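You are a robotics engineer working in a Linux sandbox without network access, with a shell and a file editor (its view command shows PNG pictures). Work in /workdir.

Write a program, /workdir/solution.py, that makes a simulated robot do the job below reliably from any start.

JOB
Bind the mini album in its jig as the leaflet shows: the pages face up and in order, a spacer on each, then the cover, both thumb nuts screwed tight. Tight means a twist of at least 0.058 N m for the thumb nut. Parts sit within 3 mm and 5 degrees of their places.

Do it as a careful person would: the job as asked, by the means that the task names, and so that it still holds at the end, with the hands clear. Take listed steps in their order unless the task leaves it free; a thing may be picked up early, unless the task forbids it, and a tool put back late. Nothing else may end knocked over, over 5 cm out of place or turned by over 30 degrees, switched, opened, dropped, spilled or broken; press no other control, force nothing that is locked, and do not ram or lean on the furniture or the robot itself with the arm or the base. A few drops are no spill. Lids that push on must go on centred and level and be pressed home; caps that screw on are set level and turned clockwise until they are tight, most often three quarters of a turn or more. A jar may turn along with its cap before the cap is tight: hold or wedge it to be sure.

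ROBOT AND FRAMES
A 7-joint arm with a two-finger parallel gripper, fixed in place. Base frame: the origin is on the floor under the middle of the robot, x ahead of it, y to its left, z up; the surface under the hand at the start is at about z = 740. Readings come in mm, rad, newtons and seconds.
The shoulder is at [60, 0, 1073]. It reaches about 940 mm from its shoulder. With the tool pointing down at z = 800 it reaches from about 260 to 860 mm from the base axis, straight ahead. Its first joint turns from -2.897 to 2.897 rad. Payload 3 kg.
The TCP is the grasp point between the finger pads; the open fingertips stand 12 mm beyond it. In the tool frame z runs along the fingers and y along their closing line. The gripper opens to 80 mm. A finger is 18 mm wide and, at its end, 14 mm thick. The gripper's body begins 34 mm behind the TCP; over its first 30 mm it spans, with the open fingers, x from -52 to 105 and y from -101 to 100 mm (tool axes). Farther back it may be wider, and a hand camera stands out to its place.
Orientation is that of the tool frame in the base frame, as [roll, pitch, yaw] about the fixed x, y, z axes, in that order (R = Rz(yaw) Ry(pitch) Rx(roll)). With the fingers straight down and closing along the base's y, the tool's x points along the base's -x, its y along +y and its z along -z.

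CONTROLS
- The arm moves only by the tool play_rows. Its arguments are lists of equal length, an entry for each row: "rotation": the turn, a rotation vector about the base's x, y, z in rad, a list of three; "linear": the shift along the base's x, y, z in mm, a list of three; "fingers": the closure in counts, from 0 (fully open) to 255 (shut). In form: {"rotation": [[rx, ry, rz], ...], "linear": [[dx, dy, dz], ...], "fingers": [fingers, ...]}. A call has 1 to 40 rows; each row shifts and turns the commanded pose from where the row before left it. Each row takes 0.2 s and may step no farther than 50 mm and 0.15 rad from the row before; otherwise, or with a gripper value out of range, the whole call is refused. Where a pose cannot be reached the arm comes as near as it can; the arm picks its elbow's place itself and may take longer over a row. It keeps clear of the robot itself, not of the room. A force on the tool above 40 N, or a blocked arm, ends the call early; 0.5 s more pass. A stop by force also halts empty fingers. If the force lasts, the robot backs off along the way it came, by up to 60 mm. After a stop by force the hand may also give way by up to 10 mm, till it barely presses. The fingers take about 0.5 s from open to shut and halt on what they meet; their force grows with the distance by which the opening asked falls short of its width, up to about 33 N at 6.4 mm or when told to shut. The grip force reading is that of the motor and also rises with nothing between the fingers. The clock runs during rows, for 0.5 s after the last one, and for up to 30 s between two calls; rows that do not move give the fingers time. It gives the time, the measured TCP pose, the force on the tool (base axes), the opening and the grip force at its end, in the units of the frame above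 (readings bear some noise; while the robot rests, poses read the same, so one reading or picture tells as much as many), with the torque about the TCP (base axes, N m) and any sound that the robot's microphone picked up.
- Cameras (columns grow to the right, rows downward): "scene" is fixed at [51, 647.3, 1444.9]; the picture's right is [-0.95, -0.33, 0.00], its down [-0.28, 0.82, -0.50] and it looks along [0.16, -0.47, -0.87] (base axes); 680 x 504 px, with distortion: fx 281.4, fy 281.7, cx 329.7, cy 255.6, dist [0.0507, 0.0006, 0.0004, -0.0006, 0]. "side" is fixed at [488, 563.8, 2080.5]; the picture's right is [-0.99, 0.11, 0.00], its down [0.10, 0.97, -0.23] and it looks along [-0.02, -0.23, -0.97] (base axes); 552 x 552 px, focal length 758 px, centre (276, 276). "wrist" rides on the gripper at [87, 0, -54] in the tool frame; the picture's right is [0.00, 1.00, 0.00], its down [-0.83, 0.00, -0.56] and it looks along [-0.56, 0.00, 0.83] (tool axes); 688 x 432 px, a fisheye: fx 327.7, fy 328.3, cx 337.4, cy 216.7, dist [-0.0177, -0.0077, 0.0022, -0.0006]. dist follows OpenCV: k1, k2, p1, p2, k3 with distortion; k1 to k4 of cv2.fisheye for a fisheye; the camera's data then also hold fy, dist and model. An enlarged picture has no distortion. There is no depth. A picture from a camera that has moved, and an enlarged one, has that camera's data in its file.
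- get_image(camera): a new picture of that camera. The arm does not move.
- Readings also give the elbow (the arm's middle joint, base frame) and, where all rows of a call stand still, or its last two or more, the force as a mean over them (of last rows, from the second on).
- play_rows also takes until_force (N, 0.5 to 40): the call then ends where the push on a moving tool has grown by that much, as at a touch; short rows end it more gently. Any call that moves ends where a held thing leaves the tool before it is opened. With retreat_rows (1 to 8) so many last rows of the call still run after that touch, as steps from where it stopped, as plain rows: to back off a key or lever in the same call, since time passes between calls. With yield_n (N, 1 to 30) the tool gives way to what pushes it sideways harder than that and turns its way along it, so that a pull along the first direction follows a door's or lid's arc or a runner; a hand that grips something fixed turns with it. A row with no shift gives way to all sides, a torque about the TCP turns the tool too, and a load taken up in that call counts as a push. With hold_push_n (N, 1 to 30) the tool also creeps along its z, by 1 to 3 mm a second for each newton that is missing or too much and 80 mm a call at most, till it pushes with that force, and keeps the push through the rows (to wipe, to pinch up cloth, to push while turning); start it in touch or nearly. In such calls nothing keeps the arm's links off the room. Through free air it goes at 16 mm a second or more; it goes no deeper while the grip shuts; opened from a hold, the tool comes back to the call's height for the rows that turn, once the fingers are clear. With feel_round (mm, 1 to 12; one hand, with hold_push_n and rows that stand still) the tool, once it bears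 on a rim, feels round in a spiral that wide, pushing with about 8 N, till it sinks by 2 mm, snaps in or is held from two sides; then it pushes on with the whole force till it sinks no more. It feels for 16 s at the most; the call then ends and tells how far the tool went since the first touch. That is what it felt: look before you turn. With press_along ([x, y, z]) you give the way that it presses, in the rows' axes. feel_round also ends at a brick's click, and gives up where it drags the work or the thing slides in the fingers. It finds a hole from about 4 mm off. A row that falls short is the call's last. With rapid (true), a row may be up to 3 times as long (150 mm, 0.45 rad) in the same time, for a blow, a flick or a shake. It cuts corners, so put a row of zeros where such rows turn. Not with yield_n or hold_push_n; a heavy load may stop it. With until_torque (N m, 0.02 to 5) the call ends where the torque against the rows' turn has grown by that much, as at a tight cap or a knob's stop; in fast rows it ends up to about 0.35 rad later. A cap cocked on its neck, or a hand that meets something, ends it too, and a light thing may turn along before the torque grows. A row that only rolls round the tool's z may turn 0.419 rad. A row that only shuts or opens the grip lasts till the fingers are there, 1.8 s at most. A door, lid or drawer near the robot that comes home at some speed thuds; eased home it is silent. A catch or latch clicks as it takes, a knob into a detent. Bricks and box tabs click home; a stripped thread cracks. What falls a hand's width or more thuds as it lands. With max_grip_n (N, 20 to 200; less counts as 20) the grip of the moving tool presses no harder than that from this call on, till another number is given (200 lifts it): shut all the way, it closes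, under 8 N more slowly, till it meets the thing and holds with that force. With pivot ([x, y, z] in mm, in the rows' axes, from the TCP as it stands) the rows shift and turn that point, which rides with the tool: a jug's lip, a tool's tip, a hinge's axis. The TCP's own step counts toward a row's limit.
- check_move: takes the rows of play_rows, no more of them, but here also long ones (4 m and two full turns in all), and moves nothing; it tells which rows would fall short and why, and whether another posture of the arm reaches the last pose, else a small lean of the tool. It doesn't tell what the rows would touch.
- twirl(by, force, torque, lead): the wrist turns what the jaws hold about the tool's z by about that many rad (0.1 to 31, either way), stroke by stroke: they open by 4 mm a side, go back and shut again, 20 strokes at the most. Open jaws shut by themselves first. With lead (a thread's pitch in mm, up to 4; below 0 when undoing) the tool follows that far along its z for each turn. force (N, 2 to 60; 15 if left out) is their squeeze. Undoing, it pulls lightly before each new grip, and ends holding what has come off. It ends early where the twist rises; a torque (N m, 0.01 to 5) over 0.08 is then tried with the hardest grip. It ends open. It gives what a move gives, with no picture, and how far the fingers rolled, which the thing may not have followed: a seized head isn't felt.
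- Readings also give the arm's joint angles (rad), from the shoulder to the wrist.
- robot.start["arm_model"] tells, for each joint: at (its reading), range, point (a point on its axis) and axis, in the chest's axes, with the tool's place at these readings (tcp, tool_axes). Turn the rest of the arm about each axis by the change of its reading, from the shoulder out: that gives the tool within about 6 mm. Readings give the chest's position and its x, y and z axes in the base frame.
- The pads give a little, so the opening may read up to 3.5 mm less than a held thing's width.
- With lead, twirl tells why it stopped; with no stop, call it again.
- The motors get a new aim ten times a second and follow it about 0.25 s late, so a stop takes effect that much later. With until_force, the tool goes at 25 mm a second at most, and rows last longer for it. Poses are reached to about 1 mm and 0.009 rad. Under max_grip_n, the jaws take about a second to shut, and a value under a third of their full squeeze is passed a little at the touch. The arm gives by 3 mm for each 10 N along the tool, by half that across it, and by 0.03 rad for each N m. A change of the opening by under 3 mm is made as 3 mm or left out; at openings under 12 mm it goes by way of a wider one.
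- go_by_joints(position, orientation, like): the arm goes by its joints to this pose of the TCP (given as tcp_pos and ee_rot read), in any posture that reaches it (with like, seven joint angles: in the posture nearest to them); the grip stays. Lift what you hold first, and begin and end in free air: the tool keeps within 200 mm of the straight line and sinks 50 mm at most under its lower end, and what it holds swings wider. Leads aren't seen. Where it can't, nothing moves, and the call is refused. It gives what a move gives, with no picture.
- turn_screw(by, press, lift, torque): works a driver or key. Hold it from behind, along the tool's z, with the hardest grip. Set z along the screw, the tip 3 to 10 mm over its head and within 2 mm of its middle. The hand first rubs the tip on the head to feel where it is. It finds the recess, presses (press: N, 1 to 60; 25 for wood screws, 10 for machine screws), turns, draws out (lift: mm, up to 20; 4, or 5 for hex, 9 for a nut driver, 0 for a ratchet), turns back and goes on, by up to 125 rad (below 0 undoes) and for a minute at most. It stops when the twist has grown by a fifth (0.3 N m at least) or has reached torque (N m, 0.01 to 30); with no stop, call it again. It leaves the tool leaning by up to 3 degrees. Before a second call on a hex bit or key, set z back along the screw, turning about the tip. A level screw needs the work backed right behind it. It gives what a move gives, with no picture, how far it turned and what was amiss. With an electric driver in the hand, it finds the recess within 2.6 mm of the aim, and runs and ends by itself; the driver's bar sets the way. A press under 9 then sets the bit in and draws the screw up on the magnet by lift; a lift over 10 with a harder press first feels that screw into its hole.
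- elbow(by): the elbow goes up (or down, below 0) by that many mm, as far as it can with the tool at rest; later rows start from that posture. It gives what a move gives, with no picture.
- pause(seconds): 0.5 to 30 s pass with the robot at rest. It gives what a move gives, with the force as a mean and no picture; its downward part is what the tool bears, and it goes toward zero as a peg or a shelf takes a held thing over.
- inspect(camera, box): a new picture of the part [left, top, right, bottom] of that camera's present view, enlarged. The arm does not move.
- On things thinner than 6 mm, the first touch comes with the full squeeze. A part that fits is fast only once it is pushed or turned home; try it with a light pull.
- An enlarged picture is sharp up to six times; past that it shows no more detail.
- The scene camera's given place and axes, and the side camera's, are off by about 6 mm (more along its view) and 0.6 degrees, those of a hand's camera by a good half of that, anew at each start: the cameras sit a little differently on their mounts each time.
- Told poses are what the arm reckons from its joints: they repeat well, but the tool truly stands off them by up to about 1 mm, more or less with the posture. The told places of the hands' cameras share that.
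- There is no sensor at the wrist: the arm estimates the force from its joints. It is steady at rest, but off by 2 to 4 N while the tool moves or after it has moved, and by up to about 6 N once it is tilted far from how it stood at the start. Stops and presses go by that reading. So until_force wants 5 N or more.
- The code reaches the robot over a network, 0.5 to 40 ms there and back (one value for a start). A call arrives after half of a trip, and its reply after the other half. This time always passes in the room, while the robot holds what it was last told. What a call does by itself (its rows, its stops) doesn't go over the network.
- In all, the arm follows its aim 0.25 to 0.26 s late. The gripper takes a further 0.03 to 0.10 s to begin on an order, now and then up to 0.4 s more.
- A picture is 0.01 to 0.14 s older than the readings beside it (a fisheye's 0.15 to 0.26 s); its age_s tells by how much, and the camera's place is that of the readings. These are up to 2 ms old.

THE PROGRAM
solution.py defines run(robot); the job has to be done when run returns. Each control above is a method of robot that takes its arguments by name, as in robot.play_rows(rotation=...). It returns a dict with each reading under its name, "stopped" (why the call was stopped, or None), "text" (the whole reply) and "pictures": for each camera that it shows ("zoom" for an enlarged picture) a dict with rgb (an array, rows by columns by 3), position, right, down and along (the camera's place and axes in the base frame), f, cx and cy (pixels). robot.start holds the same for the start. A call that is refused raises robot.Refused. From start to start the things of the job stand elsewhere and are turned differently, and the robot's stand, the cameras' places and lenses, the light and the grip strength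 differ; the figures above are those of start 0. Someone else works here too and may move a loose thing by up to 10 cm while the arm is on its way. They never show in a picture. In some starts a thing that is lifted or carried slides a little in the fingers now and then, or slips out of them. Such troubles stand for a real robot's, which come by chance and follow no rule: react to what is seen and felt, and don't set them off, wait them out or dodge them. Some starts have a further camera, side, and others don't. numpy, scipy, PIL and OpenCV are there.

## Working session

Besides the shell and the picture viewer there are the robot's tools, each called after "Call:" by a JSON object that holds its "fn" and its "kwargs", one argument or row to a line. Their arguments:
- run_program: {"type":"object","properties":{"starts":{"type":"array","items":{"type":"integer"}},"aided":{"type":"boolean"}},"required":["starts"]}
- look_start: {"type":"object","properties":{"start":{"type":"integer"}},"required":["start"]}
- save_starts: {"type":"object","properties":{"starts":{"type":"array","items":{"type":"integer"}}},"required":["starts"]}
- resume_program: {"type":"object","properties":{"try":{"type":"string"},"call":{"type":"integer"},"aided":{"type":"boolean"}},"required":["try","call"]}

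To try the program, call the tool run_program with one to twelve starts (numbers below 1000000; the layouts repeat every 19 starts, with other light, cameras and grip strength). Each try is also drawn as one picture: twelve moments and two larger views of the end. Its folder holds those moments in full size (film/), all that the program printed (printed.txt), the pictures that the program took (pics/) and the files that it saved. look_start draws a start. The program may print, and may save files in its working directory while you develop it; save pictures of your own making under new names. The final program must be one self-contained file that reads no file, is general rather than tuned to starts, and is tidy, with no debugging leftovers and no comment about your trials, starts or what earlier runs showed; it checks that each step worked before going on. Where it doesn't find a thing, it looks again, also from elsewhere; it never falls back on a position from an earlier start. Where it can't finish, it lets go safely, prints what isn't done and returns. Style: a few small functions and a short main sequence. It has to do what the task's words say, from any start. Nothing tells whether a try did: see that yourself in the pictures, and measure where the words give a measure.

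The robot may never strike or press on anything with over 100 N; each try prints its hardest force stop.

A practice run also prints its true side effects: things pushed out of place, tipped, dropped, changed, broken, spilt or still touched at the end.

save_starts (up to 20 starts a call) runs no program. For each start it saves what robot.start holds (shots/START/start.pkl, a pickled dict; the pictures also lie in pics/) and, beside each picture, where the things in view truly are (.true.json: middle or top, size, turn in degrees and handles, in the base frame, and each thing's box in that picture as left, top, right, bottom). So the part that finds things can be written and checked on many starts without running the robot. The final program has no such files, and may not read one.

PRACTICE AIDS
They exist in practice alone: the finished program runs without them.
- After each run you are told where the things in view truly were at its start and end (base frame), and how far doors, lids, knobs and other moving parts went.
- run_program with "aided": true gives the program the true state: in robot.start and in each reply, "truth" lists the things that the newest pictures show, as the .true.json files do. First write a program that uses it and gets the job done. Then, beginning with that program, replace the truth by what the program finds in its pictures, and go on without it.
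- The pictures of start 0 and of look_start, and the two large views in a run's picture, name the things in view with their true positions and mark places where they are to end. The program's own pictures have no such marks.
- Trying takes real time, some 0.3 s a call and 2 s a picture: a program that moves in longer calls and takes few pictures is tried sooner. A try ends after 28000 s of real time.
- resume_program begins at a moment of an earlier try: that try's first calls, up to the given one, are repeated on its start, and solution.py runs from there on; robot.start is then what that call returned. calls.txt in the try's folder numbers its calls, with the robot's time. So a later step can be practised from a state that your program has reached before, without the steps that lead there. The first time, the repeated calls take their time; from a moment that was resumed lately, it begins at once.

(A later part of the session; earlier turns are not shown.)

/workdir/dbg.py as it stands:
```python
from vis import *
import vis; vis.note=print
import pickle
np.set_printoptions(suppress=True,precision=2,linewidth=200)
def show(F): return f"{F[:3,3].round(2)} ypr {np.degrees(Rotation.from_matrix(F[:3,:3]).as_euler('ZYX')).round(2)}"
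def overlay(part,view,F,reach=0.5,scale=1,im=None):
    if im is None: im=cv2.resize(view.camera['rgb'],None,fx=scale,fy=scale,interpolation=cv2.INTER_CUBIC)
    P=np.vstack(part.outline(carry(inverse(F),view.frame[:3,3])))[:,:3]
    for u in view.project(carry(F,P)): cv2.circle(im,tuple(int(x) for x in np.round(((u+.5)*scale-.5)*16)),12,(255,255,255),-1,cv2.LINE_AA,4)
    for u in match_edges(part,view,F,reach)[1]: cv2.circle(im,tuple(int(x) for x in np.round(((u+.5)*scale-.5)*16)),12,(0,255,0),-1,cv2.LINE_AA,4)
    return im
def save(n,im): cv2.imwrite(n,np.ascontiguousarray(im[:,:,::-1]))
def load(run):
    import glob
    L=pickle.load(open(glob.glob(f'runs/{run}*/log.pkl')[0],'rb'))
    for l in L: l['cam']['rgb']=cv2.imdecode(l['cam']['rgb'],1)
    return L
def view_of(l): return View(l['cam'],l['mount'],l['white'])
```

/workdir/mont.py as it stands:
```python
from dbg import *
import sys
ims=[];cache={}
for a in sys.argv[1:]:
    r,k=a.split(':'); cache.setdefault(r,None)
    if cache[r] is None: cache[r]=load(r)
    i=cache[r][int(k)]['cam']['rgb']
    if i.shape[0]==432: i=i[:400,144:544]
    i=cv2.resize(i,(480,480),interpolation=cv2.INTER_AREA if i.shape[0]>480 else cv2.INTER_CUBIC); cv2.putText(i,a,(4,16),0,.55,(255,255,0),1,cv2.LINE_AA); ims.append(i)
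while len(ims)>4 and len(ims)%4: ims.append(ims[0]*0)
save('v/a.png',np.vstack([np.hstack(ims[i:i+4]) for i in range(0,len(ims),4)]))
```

Call:
{"fn": "run_program", "kwargs": {
  "starts": [20,26,31,36,24,34]
}}

```text
start 20: the program ran to its end; ended at 683 s after 361 calls; force stops 0; side effects: none; picture: runs/023_start20/film.png
truly, at the start (base frame, mm): heart page middle [358.0, 368.0, 755.0], turned -47.0 degrees; spacer strip middle [434.0, 168.0, 754.0], turned -43.0 degrees; star page middle [607.0, 46.0, 755.0], turned -50.0 degrees; spacer strip middle [457.0, 193.0, 754.0], turned -43.0 degrees; leaf page middle [290.0, 309.0, 755.0], turned -50.0 degrees; spacer strip middle [480.0, 218.0, 754.0], turned -43.0 degrees; butterfly page middle [739.0, 168.0, 755.0], turned -44.0 degrees; spacer strip middle [504.0, 243.0, 754.0], turned -43.0 degrees; flower page middle [425.0, 428.0, 755.0], turned -51.0 degrees; spacer strip middle [527.0, 268.0, 754.0], turned -43.0 degrees; album cover middle [673.0, 107.0, 753.0], turned -46.0 degrees; thumb nut middle [482.0, 518.0, 746.0], turned -86.0 degrees; thumb nut middle [589.0, 406.0, 746.0], turned -87.0 degrees; page rest middle [358.0, 368.0, 746.0], turned -49.0 degrees; spacer rest middle [480.0, 218.0, 746.0], turned -43.0 degrees; album back middle [595.0, 293.0, 778.0], turned -45.0 degrees
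truly, at the end (base frame, mm): heart page middle [595.0, 293.0, 762.0], turned -45.0 degrees; spacer strip middle [610.0, 308.0, 763.0], turned -45.0 degrees; star page middle [595.0, 293.0, 768.0], turned -45.0 degrees; spacer strip middle [532.0, 241.0, 757.0], turned -48.0 degrees; leaf page middle [595.0, 294.0, 774.0], turned -45.0 degrees; spacer strip middle [610.0, 308.0, 769.0], turned -45.0 degrees; butterfly page middle [595.0, 293.0, 779.0], turned -45.0 degrees; spacer strip middle [610.0, 308.0, 775.0], turned -45.0 degrees; flower page middle [425.0, 428.0, 755.0], turned -51.0 degrees; spacer strip middle [508.0, 251.0, 754.0], turned -48.0 degrees; album cover middle [673.0, 107.0, 753.0], turned -46.0 degrees; thumb nut middle [482.0, 518.0, 746.0], turned -86.0 degrees; thumb nut middle [589.0, 406.0, 746.0], turned -87.0 degrees; page rest middle [673.0, 107.0, 746.0], turned -47.0 degrees; album back middle [595.0, 293.0, 778.0], turned -45.0 degrees; spacer rest middle [481.0, 218.0, 746.0], turned -43.0 degrees
Not done: no spacer strip could be found and taken

start 26: the program ran to its end; ended at 973 s after 518 calls; force stops 0; side effects: none; picture: runs/023_start26/film.png
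truly, at the start (base frame, mm): heart page middle [223.0, 452.0, 755.0], turned -40.0 degrees; spacer strip middle [306.0, 208.0, 754.0], turned -28.0 degrees; star page middle [464.0, 85.0, 755.0], turned -48.0 degrees; spacer strip middle [322.0, 238.0, 754.0], turned -28.0 degrees; leaf page middle [164.0, 385.0, 755.0], turned -43.0 degrees; spacer strip middle [338.0, 268.0, 754.0], turned -28.0 degrees; butterfly page middle [592.0, 211.0, 755.0], turned -42.0 degrees; spacer strip middle [354.0, 298.0, 754.0], turned -28.0 degrees; flower page middle [283.0, 519.0, 755.0], turned -44.0 degrees; spacer strip middle [370.0, 328.0, 754.0], turned -28.0 degrees; album cover middle [528.0, 148.0, 753.0], turned -44.0 degrees; thumb nut middle [500.0, 436.0, 746.0], turned 55.0 degrees; thumb nut middle [642.0, 118.0, 746.0], turned 124.0 degrees; album back middle [453.0, 364.0, 778.0], turned -45.0 degrees; page rest middle [223.0, 452.0, 746.0], turned -42.0 degrees; spacer rest middle [338.0, 268.0, 746.0], turned -28.0 degrees
truly, at the end (base frame, mm): 
Not done: no spacer strip could be found and taken

start 31: the program ran to its end; ended at 583 s after 306 calls; force stops 1, the hardest at 40 N; side effects: none; picture: runs/023_start31/film.png
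truly, at the start (base frame, mm): heart page middle [244.0, 491.0, 755.0], turned -43.0 degrees; spacer strip middle [359.0, 151.0, 754.0], turned -22.0 degrees; star page middle [495.0, 59.0, 755.0], turned -47.0 degrees; spacer strip middle [371.0, 183.0, 754.0], turned -22.0 degrees; leaf page middle [180.0, 427.0, 755.0], turned -46.0 degrees; spacer strip middle [384.0, 214.0, 754.0], turned -22.0 degrees; butterfly page middle [620.0, 188.0, 755.0], turned -41.0 degrees; spacer strip middle [396.0, 246.0, 754.0], turned -22.0 degrees; flower page middle [307.0, 555.0, 755.0], turned -47.0 degrees; spacer strip middle [409.0, 278.0, 754.0], turned -22.0 degrees; album cover middle [558.0, 124.0, 753.0], turned -43.0 degrees; thumb nut middle [486.0, 470.0, 746.0], turned -115.0 degrees; thumb nut middle [711.0, 389.0, 746.0], turned -80.0 degrees; spacer rest middle [384.0, 214.0, 746.0], turned -22.0 degrees; album back middle [453.0, 364.0, 778.0], turned -45.0 degrees; page rest middle [558.0, 124.0, 746.0], turned -44.0 degrees
truly, at the end (base frame, mm): heart page middle [453.0, 365.0, 762.0], turned -45.0 degrees; spacer strip middle [468.0, 379.0, 769.0], turned -45.0 degrees; star page middle [453.0, 364.0, 768.0], turned -45.0 degrees; spacer strip middle [468.0, 379.0, 763.0], turned -45.0 degrees; leaf page middle [366.0, 361.0, 754.0], turned -45.0 degrees; spacer strip middle [384.0, 213.0, 754.0], turned -21.0 degrees; butterfly page middle [620.0, 188.0, 755.0], turned -41.0 degrees; spacer strip middle [396.0, 245.0, 754.0], turned -21.0 degrees; flower page middle [307.0, 555.0, 755.0], turned -47.0 degrees; spacer strip middle [406.0, 277.0, 754.0], turned -22.0 degrees; album cover middle [558.0, 124.0, 753.0], turned -43.0 degrees; thumb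 nut middle [486.0, 470.0, 746.0], turned -115.0 degrees; thumb nut middle [711.0, 389.0, 746.0], turned -80.0 degrees; album back middle [453.0, 364.0, 778.0], turned -45.0 degrees; spacer rest middle [384.0, 213.0, 746.0], turned -21.0 degrees; page rest middle [244.0, 491.0, 746.0], turned -45.0 degrees
Not done: no leaf page could be found and taken

start 36: the program ran to its end; ended at 841 s after 436 calls; force stops 0; side effects: none; picture: runs/023_start36/film.png
truly, at the start (base frame, mm): heart page middle [378.0, 542.0, 755.0], turned -52.0 degrees; spacer strip middle [408.0, 242.0, 754.0], turned -42.0 degrees; star page middle [595.0, 122.0, 755.0], turned -47.0 degrees; spacer strip middle [431.0, 267.0, 754.0], turned -42.0 degrees; leaf page middle [305.0, 489.0, 755.0], turned -55.0 degrees; spacer strip middle [454.0, 293.0, 754.0], turned -42.0 degrees; butterfly page middle [720.0, 252.0, 755.0], turned -41.0 degrees; spacer strip middle [476.0, 318.0, 754.0], turned -42.0 degrees; flower page middle [451.0, 595.0, 755.0], turned -56.0 degrees; spacer strip middle [499.0, 343.0, 754.0], turned -42.0 degrees; album cover middle [658.0, 187.0, 753.0], turned -43.0 degrees; thumb nut middle [528.0, 519.0, 746.0], turned -30.0 degrees; thumb nut middle [458.0, 446.0, 746.0], turned -109.0 degrees; page rest middle [378.0, 542.0, 746.0], turned -54.0 degrees; spacer rest middle [454.0, 293.0, 746.0], turned -42.0 degrees; album back middle [559.0, 400.0, 778.0], turned -45.0 degrees
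truly, at the end (base frame, mm): heart page middle [559.0, 400.0, 762.0], turned -45.0 degrees; spacer strip middle [574.0, 415.0, 763.0], turned -45.0 degrees; star page middle [559.0, 399.0, 768.0], turned -45.0 degrees; spacer strip middle [574.0, 415.0, 780.0], turned -45.0 degrees; leaf page middle [559.0, 400.0, 773.0], turned -45.0 degrees; spacer strip middle [514.0, 353.0, 742.0], turned -45.0 degrees; butterfly page middle [559.0, 400.0, 779.0], turned -45.0 degrees; spacer strip middle [574.0, 414.0, 769.0], turned -45.0 degrees; flower page middle [559.0, 400.0, 785.0], turned -45.0 degrees; spacer strip middle [574.0, 415.0, 774.0], turned -45.0 degrees; album cover middle [658.0, 187.0, 753.0], turned -43.0 degrees; thumb nut middle [528.0, 519.0, 746.0], turned -30.0 degrees; thumb nut middle [458.0, 446.0, 746.0], turned -109.0 degrees; album back middle [559.0, 400.0, 778.0], turned -45.0 degrees; spacer rest middle [429.0, 271.0, 746.0], turned -44.0 degrees; page rest middle [658.0, 187.0, 746.0], turned -44.0 degrees
Not done: no spacer strip could be found and taken

start 24: the program ran to its end; ended at 1362 s after 574 calls; force stops 0; side effects: none; picture: runs/023_start24/film.png
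truly, at the start (base frame, mm): heart page middle [218.0, 456.0, 755.0], turned -44.0 degrees; spacer strip middle [319.0, 201.0, 754.0], turned -32.0 degrees; star page middle [496.0, 78.0, 755.0], turned -43.0 degrees; spacer strip middle [337.0, 230.0, 754.0], turned -32.0 degrees; leaf page middle [154.0, 393.0, 755.0], turned -47.0 degrees; spacer strip middle [355.0, 259.0, 754.0], turned -32.0 degrees; butterfly page middle [612.0, 216.0, 755.0], turned -37.0 degrees; spacer strip middle [373.0, 287.0, 754.0], turned -32.0 degrees; flower page middle [283.0, 519.0, 755.0], turned -48.0 degrees; spacer strip middle [392.0, 316.0, 754.0], turned -32.0 degrees; album cover middle [554.0, 147.0, 753.0], turned -39.0 degrees; thumb nut middle [455.0, 451.0, 746.0], turned -90.0 degrees; thumb nut middle [540.0, 373.0, 746.0], turned -166.0 degrees; page rest middle [554.0, 147.0, 746.0], turned -40.0 degrees; spacer rest middle [355.0, 259.0, 746.0], turned -32.0 degrees; album back middle [453.0, 364.0, 778.0], turned -45.0 degrees
truly, at the end (base frame, mm): heart page middle [453.0, 364.0, 762.0], turned -45.0 degrees; spacer strip middle [468.0, 379.0, 786.0], turned -44.0 degrees; star page middle [453.0, 364.0, 768.0], turned -44.0 degrees; spacer strip middle [468.0, 379.0, 775.0], turned -45.0 degrees; leaf page middle [454.0, 364.0, 774.0], turned -44.0 degrees; spacer strip middle [468.0, 379.0, 763.0], turned -45.0 degrees; butterfly page middle [453.0, 364.0, 780.0], turned -44.0 degrees; spacer strip middle [468.0, 379.0, 769.0], turned -44.0 degrees; flower page middle [453.0, 364.0, 785.0], turned -44.0 degrees; spacer strip middle [468.0, 379.0, 781.0], turned -45.0 degrees; album cover middle [453.0, 364.0, 790.0], turned -44.0 degrees; thumb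 nut middle [500.0, 347.0, 797.0], turned -90.0 degrees; thumb nut middle [436.0, 411.0, 797.0], turned 21.0 degrees; album back middle [453.0, 364.0, 778.0], turned -45.0 degrees; spacer rest middle [356.0, 259.0, 746.0], turned -32.0 degrees; page rest middle [554.0, 147.0, 746.0], turned -40.0 degrees

start 34: the program ran to its end; ended at 728 s after 380 calls; force stops 0; side effects: none; picture: runs/023_start34/film.png
truly, at the start (base frame, mm): heart page middle [383.0, -210.0, 755.0], turned -139.0 degrees; spacer strip middle [174.0, -274.0, 754.0], turned -127.0 degrees; star page middle [10.0, -488.0, 755.0], turned -141.0 degrees; spacer strip middle [201.0, -295.0, 754.0], turned -127.0 degrees; leaf page middle [326.0, -140.0, 755.0], turned -142.0 degrees; spacer strip middle [228.0, -315.0, 754.0], turned -127.0 degrees; butterfly page middle [131.0, -621.0, 755.0], turned -135.0 degrees; spacer strip middle [256.0, -336.0, 754.0], turned -127.0 degrees; flower page middle [440.0, -279.0, 755.0], turned -143.0 degrees; spacer strip middle [283.0, -357.0, 754.0], turned -127.0 degrees; album cover middle [71.0, -554.0, 753.0], turned -137.0 degrees; thumb nut middle [307.0, -540.0, 746.0], turned -48.0 degrees; thumb nut middle [106.0, -351.0, 746.0], turned 149.0 degrees; page rest middle [383.0, -210.0, 746.0], turned -141.0 degrees; spacer rest middle [228.0, -315.0, 746.0], turned -127.0 degrees; album back middle [293.0, -453.0, 778.0], turned -135.0 degrees
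truly, at the end (base frame, mm): heart page middle [293.0, -453.0, 762.0], turned -135.0 degrees; spacer strip middle [308.0, -468.0, 763.0], turned -135.0 degrees; star page middle [293.0, -453.0, 768.0], turned -135.0 degrees; spacer strip middle [265.0, -407.0, 748.0], turned -135.0 degrees; leaf page middle [294.0, -453.0, 773.0], turned -135.0 degrees; spacer strip middle [308.0, -468.0, 774.0], turned -135.0 degrees; butterfly page middle [293.0, -453.0, 779.0], turned -135.0 degrees; spacer strip middle [308.0, -468.0, 769.0], turned -135.0 degrees; flower page middle [293.0, -452.0, 785.0], turned -135.0 degrees; spacer strip middle [308.0, -468.0, 780.0], turned -135.0 degrees; album cover middle [71.0, -554.0, 753.0], turned -137.0 degrees; thumb nut middle [307.0, -540.0, 746.0], turned -48.0 degrees; thumb nut middle [106.0, -351.0, 746.0], turned 149.0 degrees; album back middle [293.0, -453.0, 778.0], turned -135.0 degrees; page rest middle [71.0, -554.0, 746.0], turned -138.0 degrees; spacer rest middle [228.0, -314.0, 746.0], turned -128.0 degrees
Not done: no spacer strip could be found and taken
```

```bash
cd /workdir && python dsum.py 023 | grep -v "^  \[[0-9]*\] [a-z]* at [-0-9 ]*: \(P([^)]*) H([^)]*) c[0-9.]* \)\?P([-0-9]*,0.[89][0-9]*)$" | cut -c1-420; grep -h "touch\|slid" runs/023*/notes.txt | cut -c1-70 | paste - - | head -24; grep -c DROP runs/023*/notes.txt
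```

```text
== runs/023_start20 Not done: no spacer strip could be found and taken
  [58] spacer at -4 -10 76: P(17,0.02) H(-28,-101,-4|0,0) c0.86 FAIL19.7 H(-29,-100,-5|0,0) c0.8 FAIL19.8 H(-28,-101,-3|0,0) STOP slid-1.0,25 H(-6,-61,-2|0,0) STOP slid-1.0,25 H(-27,-125,-3|0,0) c0.85 STOP FAIL20.2 H(-29,-125,-5|0,0) c0.84 STOP FAIL20.0 H(-28,-125,-6|0,0) STOP slid-1.0,25 H(-28,-149,-5|0,0) c0.86 P(-0,0.97)
== runs/023_start24 
  [82] spacer at 14 -170 76: P(2,0.02) H(2,-131,-4|0,0) c0.85 STOP FAIL20.4 H(1,-132,-4|0,0) c0.82 STOP FAIL20.1 H(3,-130,-4|0,0) STOP slid-1.0,25 H(8,-154,-3|0,0) c0.86 P(-0,0.93)
  [103] spacer at -3 -40 76: P(-2,0.03) H(-9,-69,-3|0,0) STOP slid-1.0,25 H(-14,-95,-5|0,0) c0.82 P(-1,0.96)
  [144] nut at 36 22 76: P(-4,0.08) H(28,21,44|0,0) c0.29 H(29,20,44|-0,-0) c0.44 P(-1,1.0)
== runs/023_start26 Not done: no spacer strip could be found and taken
  [10] heart at -0 -0 57: P(20,0.98) slid1,0 P(10,0.18) H(-5,-11,8|0,0) c0.89 STOP FAIL67.9 H(-3,-12,11|0,0) c0.95 STOP FAIL68.0 H(-3,-9,2|0,0) STOP slid-1.0,25 H(-4,-20,7|0,0) c0.88 P(1,0.96)
  [36] star at 205 -191 55: P(13,0.02) H(206,-189,-4|0,0) c0.96 STOP-slip P(14,0.02) H(77,-72,1|0,0) c0.96 P(0,0.87)
  [50] spacer at -25 -117 76: P(-2,0.63)
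  [73] spacer at 0 21 76: P(18,0.24) H(4,64,-8|8,-0) STOP slid1.0,25 H(-13,-149,-4|0,0) c0.86 P(0,0.97)
  [95] spacer at 0 22 59: P(17,0.26) H(2,86,-13|4,-0) c0.97 STOP FAIL19.8 H(-1,23,33|-18,1) c0.79 P(-0,0.97)
  [111] flower at 0 1 57: P(8,0.99) STOP slid1,0 P(8,0.99) STOP slid1,0 P(4,0.35) H(-0,-11,31|0,0) c0.98 P(-0,0.95)
== runs/023_start31 Not done: no leaf page could be found and taken
  [43] spacer at 0 21 76: P(-2,0.77)
  [54] leaf at -30 -18 76: P(15,0.02) H(-59,-64,-4|-0,24) c0.93 STOP FAIL68.0 H(-59,-64,-5|0,24) c0.76 STOP FAIL68.0 H(-58,-64,-5|-0,24) STOP slid-1.0,25 H(-59,-64,-5|-1,23) c0.92 STOP FAIL67.7 H(-58,-64,-5|0,23) c0.88 STOP FAIL67.7 H(-58,-65,-5|0,24) STOP STOP! slid-1.0,25 H(-58,-63,-6|0,22) c0.82 STOP FAIL68.0 H(-58,-64,-5|-0,23) c0.9 STOP FAIL68.0 H(-58,-63,-5|0,24) STOP slid-1.0,25 H(-58,-64,-6|-0,22) c0.78 STOP 
== runs/023_start34 Not done: no spacer strip could be found and taken
  [10] heart at -1 0 57: P(24,0.93) slid1,0 P(0,0.96)
  [27] spacer at -8 -12 76: P(-1,0.38) H(-61,-75,-3|0,0) c0.82 STOP FAIL19.7 H(-58,-109,-5|0,0) c0.85 P(0,0.97)
  [39] leaf at -0 0 58: P(9,0.93) slid1,0 P(0,0.94)
  [43] spacer at -42 -110 76: P(5,0.03) H(-61,-76,-3|0,0) c0.83 STOP FAIL20.1 H(-54,-142,-4|0,0) c0.85 P(0,0.97)
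== runs/023_start36 Not done: no spacer strip could be found and taken
  [90] spacer at 0 -47 76: P(3,0.16) H(4,-56,-8|9,-0) STOP slid-1.0,25 H(6,-81,5|-8,-0) c0.42 H(-2,-81,2|7,-0) STOP slid1.0,25 H(-0,-79,-11|-7,0) c0.95 STOP FAIL20.4 H(-0,-80,-9|0,-0) c0.97 FAIL20.4 H(4,-79,-9|-0,-0) STOP STOP slid1.0,25 H(3,-64,-12|-0,-0) STOP slid-1.0,25 H(4,-88,-9|-0,-0) c1.0 STOP FAIL20.0 H(-0,-89,-6|4,0) STOP slid1.0,25 H(-4,-67,1|-17,0) c0.39 H(-0,-65,-10|0,-0) STOP slid-1.0,25 H(5,-87,-1|-5,0)
[64] touch [ 0.4 -0.3  0.6] [-4.2, -0.3, 2.4]	[64] slid -1.0 25 [-1.0, 2.5, 7.1]
[65] touch [0.3 0.6 3.1] [-0.9, 0.0, 2.4]	[65] slid -1.0 25 [-0.8, -0.2, 7.3]
[70] touch [0.1 0.2 2.9] [-2.0, 0.5, 1.1]	[70] slid -1.0 25 [1.3, 3.2, 8.9]
[78] touch [-0.1 -0.2 -0.6] [2.5, -0.5, -1.1]	[78] slid 1.0 25 [1.4, -4.2, 7.5]
[79] touch [ 0.4 -0.   1.9] [1.6, -1.9, 0.0]	[79] slid -1.0 25 [2.5, 2.0, 4.8]
[80] touch [-0.4  0.4  0.9] [1.9, -1.2, -0.1]	[80] slid 1.0 25 [0.6, -4.0, 7.4]
[88] touch [-0.3  0.   1.3] [2.3, 0.3, -0.1]	[88] slid -1.0 25 [3.6, 2.2, 6.4]
[105] touch [ 0.5 -0.5 -0.1] [1.6, -0.9, -0.4]	[105] slid -1.0 25 [3.3, 0.2, 5.4]
[11] touch [ -0.5   0.7 -11.6] [0.4, -0.4, 0.8]	[11] slid 1 0 [0.3, 0.6, 0.2]
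[17] touch [ 0.5 -0.1  7.9] [-0.5, -1.2, 1.1]	[17] slid -1.0 25 [-0.8, 0.7, -1.5]
[75] touch [-0.2 -0.1 -6.5] [-0.3, -0.3, 2.0]	[75] slid 1.0 25 [-3.0, -3.6, 6.1]
[93] touch [-0.2 -0.4  1. ] [-0.3, -1.6, 0.7]	[93] slid -1.0 25 [0.9, 1.7, 5.1]
[112] touch [ 0.4  1.1 -1.4] [0.8, -0.2, 1.5]	[112] slid 1 0 [0.8, 0.5, 6.2]
[113] touch [-0.1 -0.1 -1.4] [-1.9, -0.9, 1.3]	[113] slid 1 0 [-2.4, -0.9, 5.7]
[133] touch [ 0.3  0.4 -0.7] [0.0, -0.5, 1.4]	[133] slid 1.0 25 [-4.2, -4.9, 5.8]
[60] touch [ 0.4  1.  12.2] [-0.7, 1.1, 2.6]	[60] slid -1.0 25 [1.5, 0.8, 0.0]
[65] touch [ 0.7  0.2 11.3] [0.7, 1.0, 0.8]	[65] slid -1.0 25 [-0.3, 1.0, 0.7]
[70] touch [-0.   1.2 11.2] [0.3, 0.3, 2.3]	[70] slid -1.0 25 [-0.4, 1.2, -0.3]
[75] touch [ 0.1 -0.2 11.1] [0.0, 0.4, 1.2]	[75] slid -1.0 25 [-0.2, 1.7, 0.4]
[11] touch [  0.4  -0.2 -11.8] [0.3, 0.1, 1.0]	[11] slid 1 0 [-0.2, 0.0, 1.1]
[40] touch [  0.4   0.3 -11.8] [0.0, -1.6, -0.3]	[40] slid 1 0 [0.3, -1.5, -0.4]
[69] touch [ 0.4 -0.2  0.9] [-0.6, -0.7, 0.5]	[69] slid -1.0 25 [2.3, -2.9, 7.3]
[92] touch [-0.   0.2 -7. ] [1.0, -0.5, 0.5]	[92] slid -1.0 25 [0.8, 1.6, 5.7]
[95] touch [  0.3   0.  -12.5] [-0.3, -0.9, 0.8]	[95] slid 1.0 25 [-0.3, -1.1, -0.5]
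runs/023_start20/notes.txt:7
runs/023_start24/notes.txt:13
runs/023_start26/notes.txt:9
runs/023_start31/notes.txt:5
runs/023_start34/notes.txt:9
runs/023_start36/notes.txt:10
```

```bash
cd /workdir && grep "^\[5[01]\]" runs/023_start26/notes.txt | cut -c1-150; tail -4 runs/023_start26/notes.txt | cut -c1-200; python mont.py 023_start26:51 023_start26:-1 023_start20:61 023_start20:-1 023_start31:61 023_start34:-1 023_start36:-1 023_start26:112
```

```text
[50] close spacer strip 0.87 [352.8  298.34 755.78] ypr [-29.49  -0.38  -0.37] twist -2.11 1.618
[50] at grip [ 0.4 -0.1  0.3] [-1.7, -1.8, 0.5]
[50] DROP spacer strip 8 0.4 [ -25. -117.   76.] 0
[51]   posts [-0.35  0.06  0.05] 1.0
[51] PLACED spacer strip [-0.1  -0.08 -1.64] ypr [ 0.04 -0.08 -0.  ] [0.63, 0.56, 0.01, 0.01, 0.03, 0.03, 0.0] 365.8
[51]   spine 0.0
[135]   seen 0.74 0.41 False [ 14.47 105.5   -2.89] ypr [0.72 0.07 0.05]
[135]   seen 0.7 0.59 False [  13.63 -163.16  -42.92] ypr [-71.7   -5.93   0.37]
[135]   seen 0.7 0.69 False [ -47.31 -178.51  -37.08] ypr [-63.72 -19.86  -2.35]
[135]   seen 0.63 0.57 False [270.37 -23.73 -49.49] ypr [92.41 -5.02  0.14]
```

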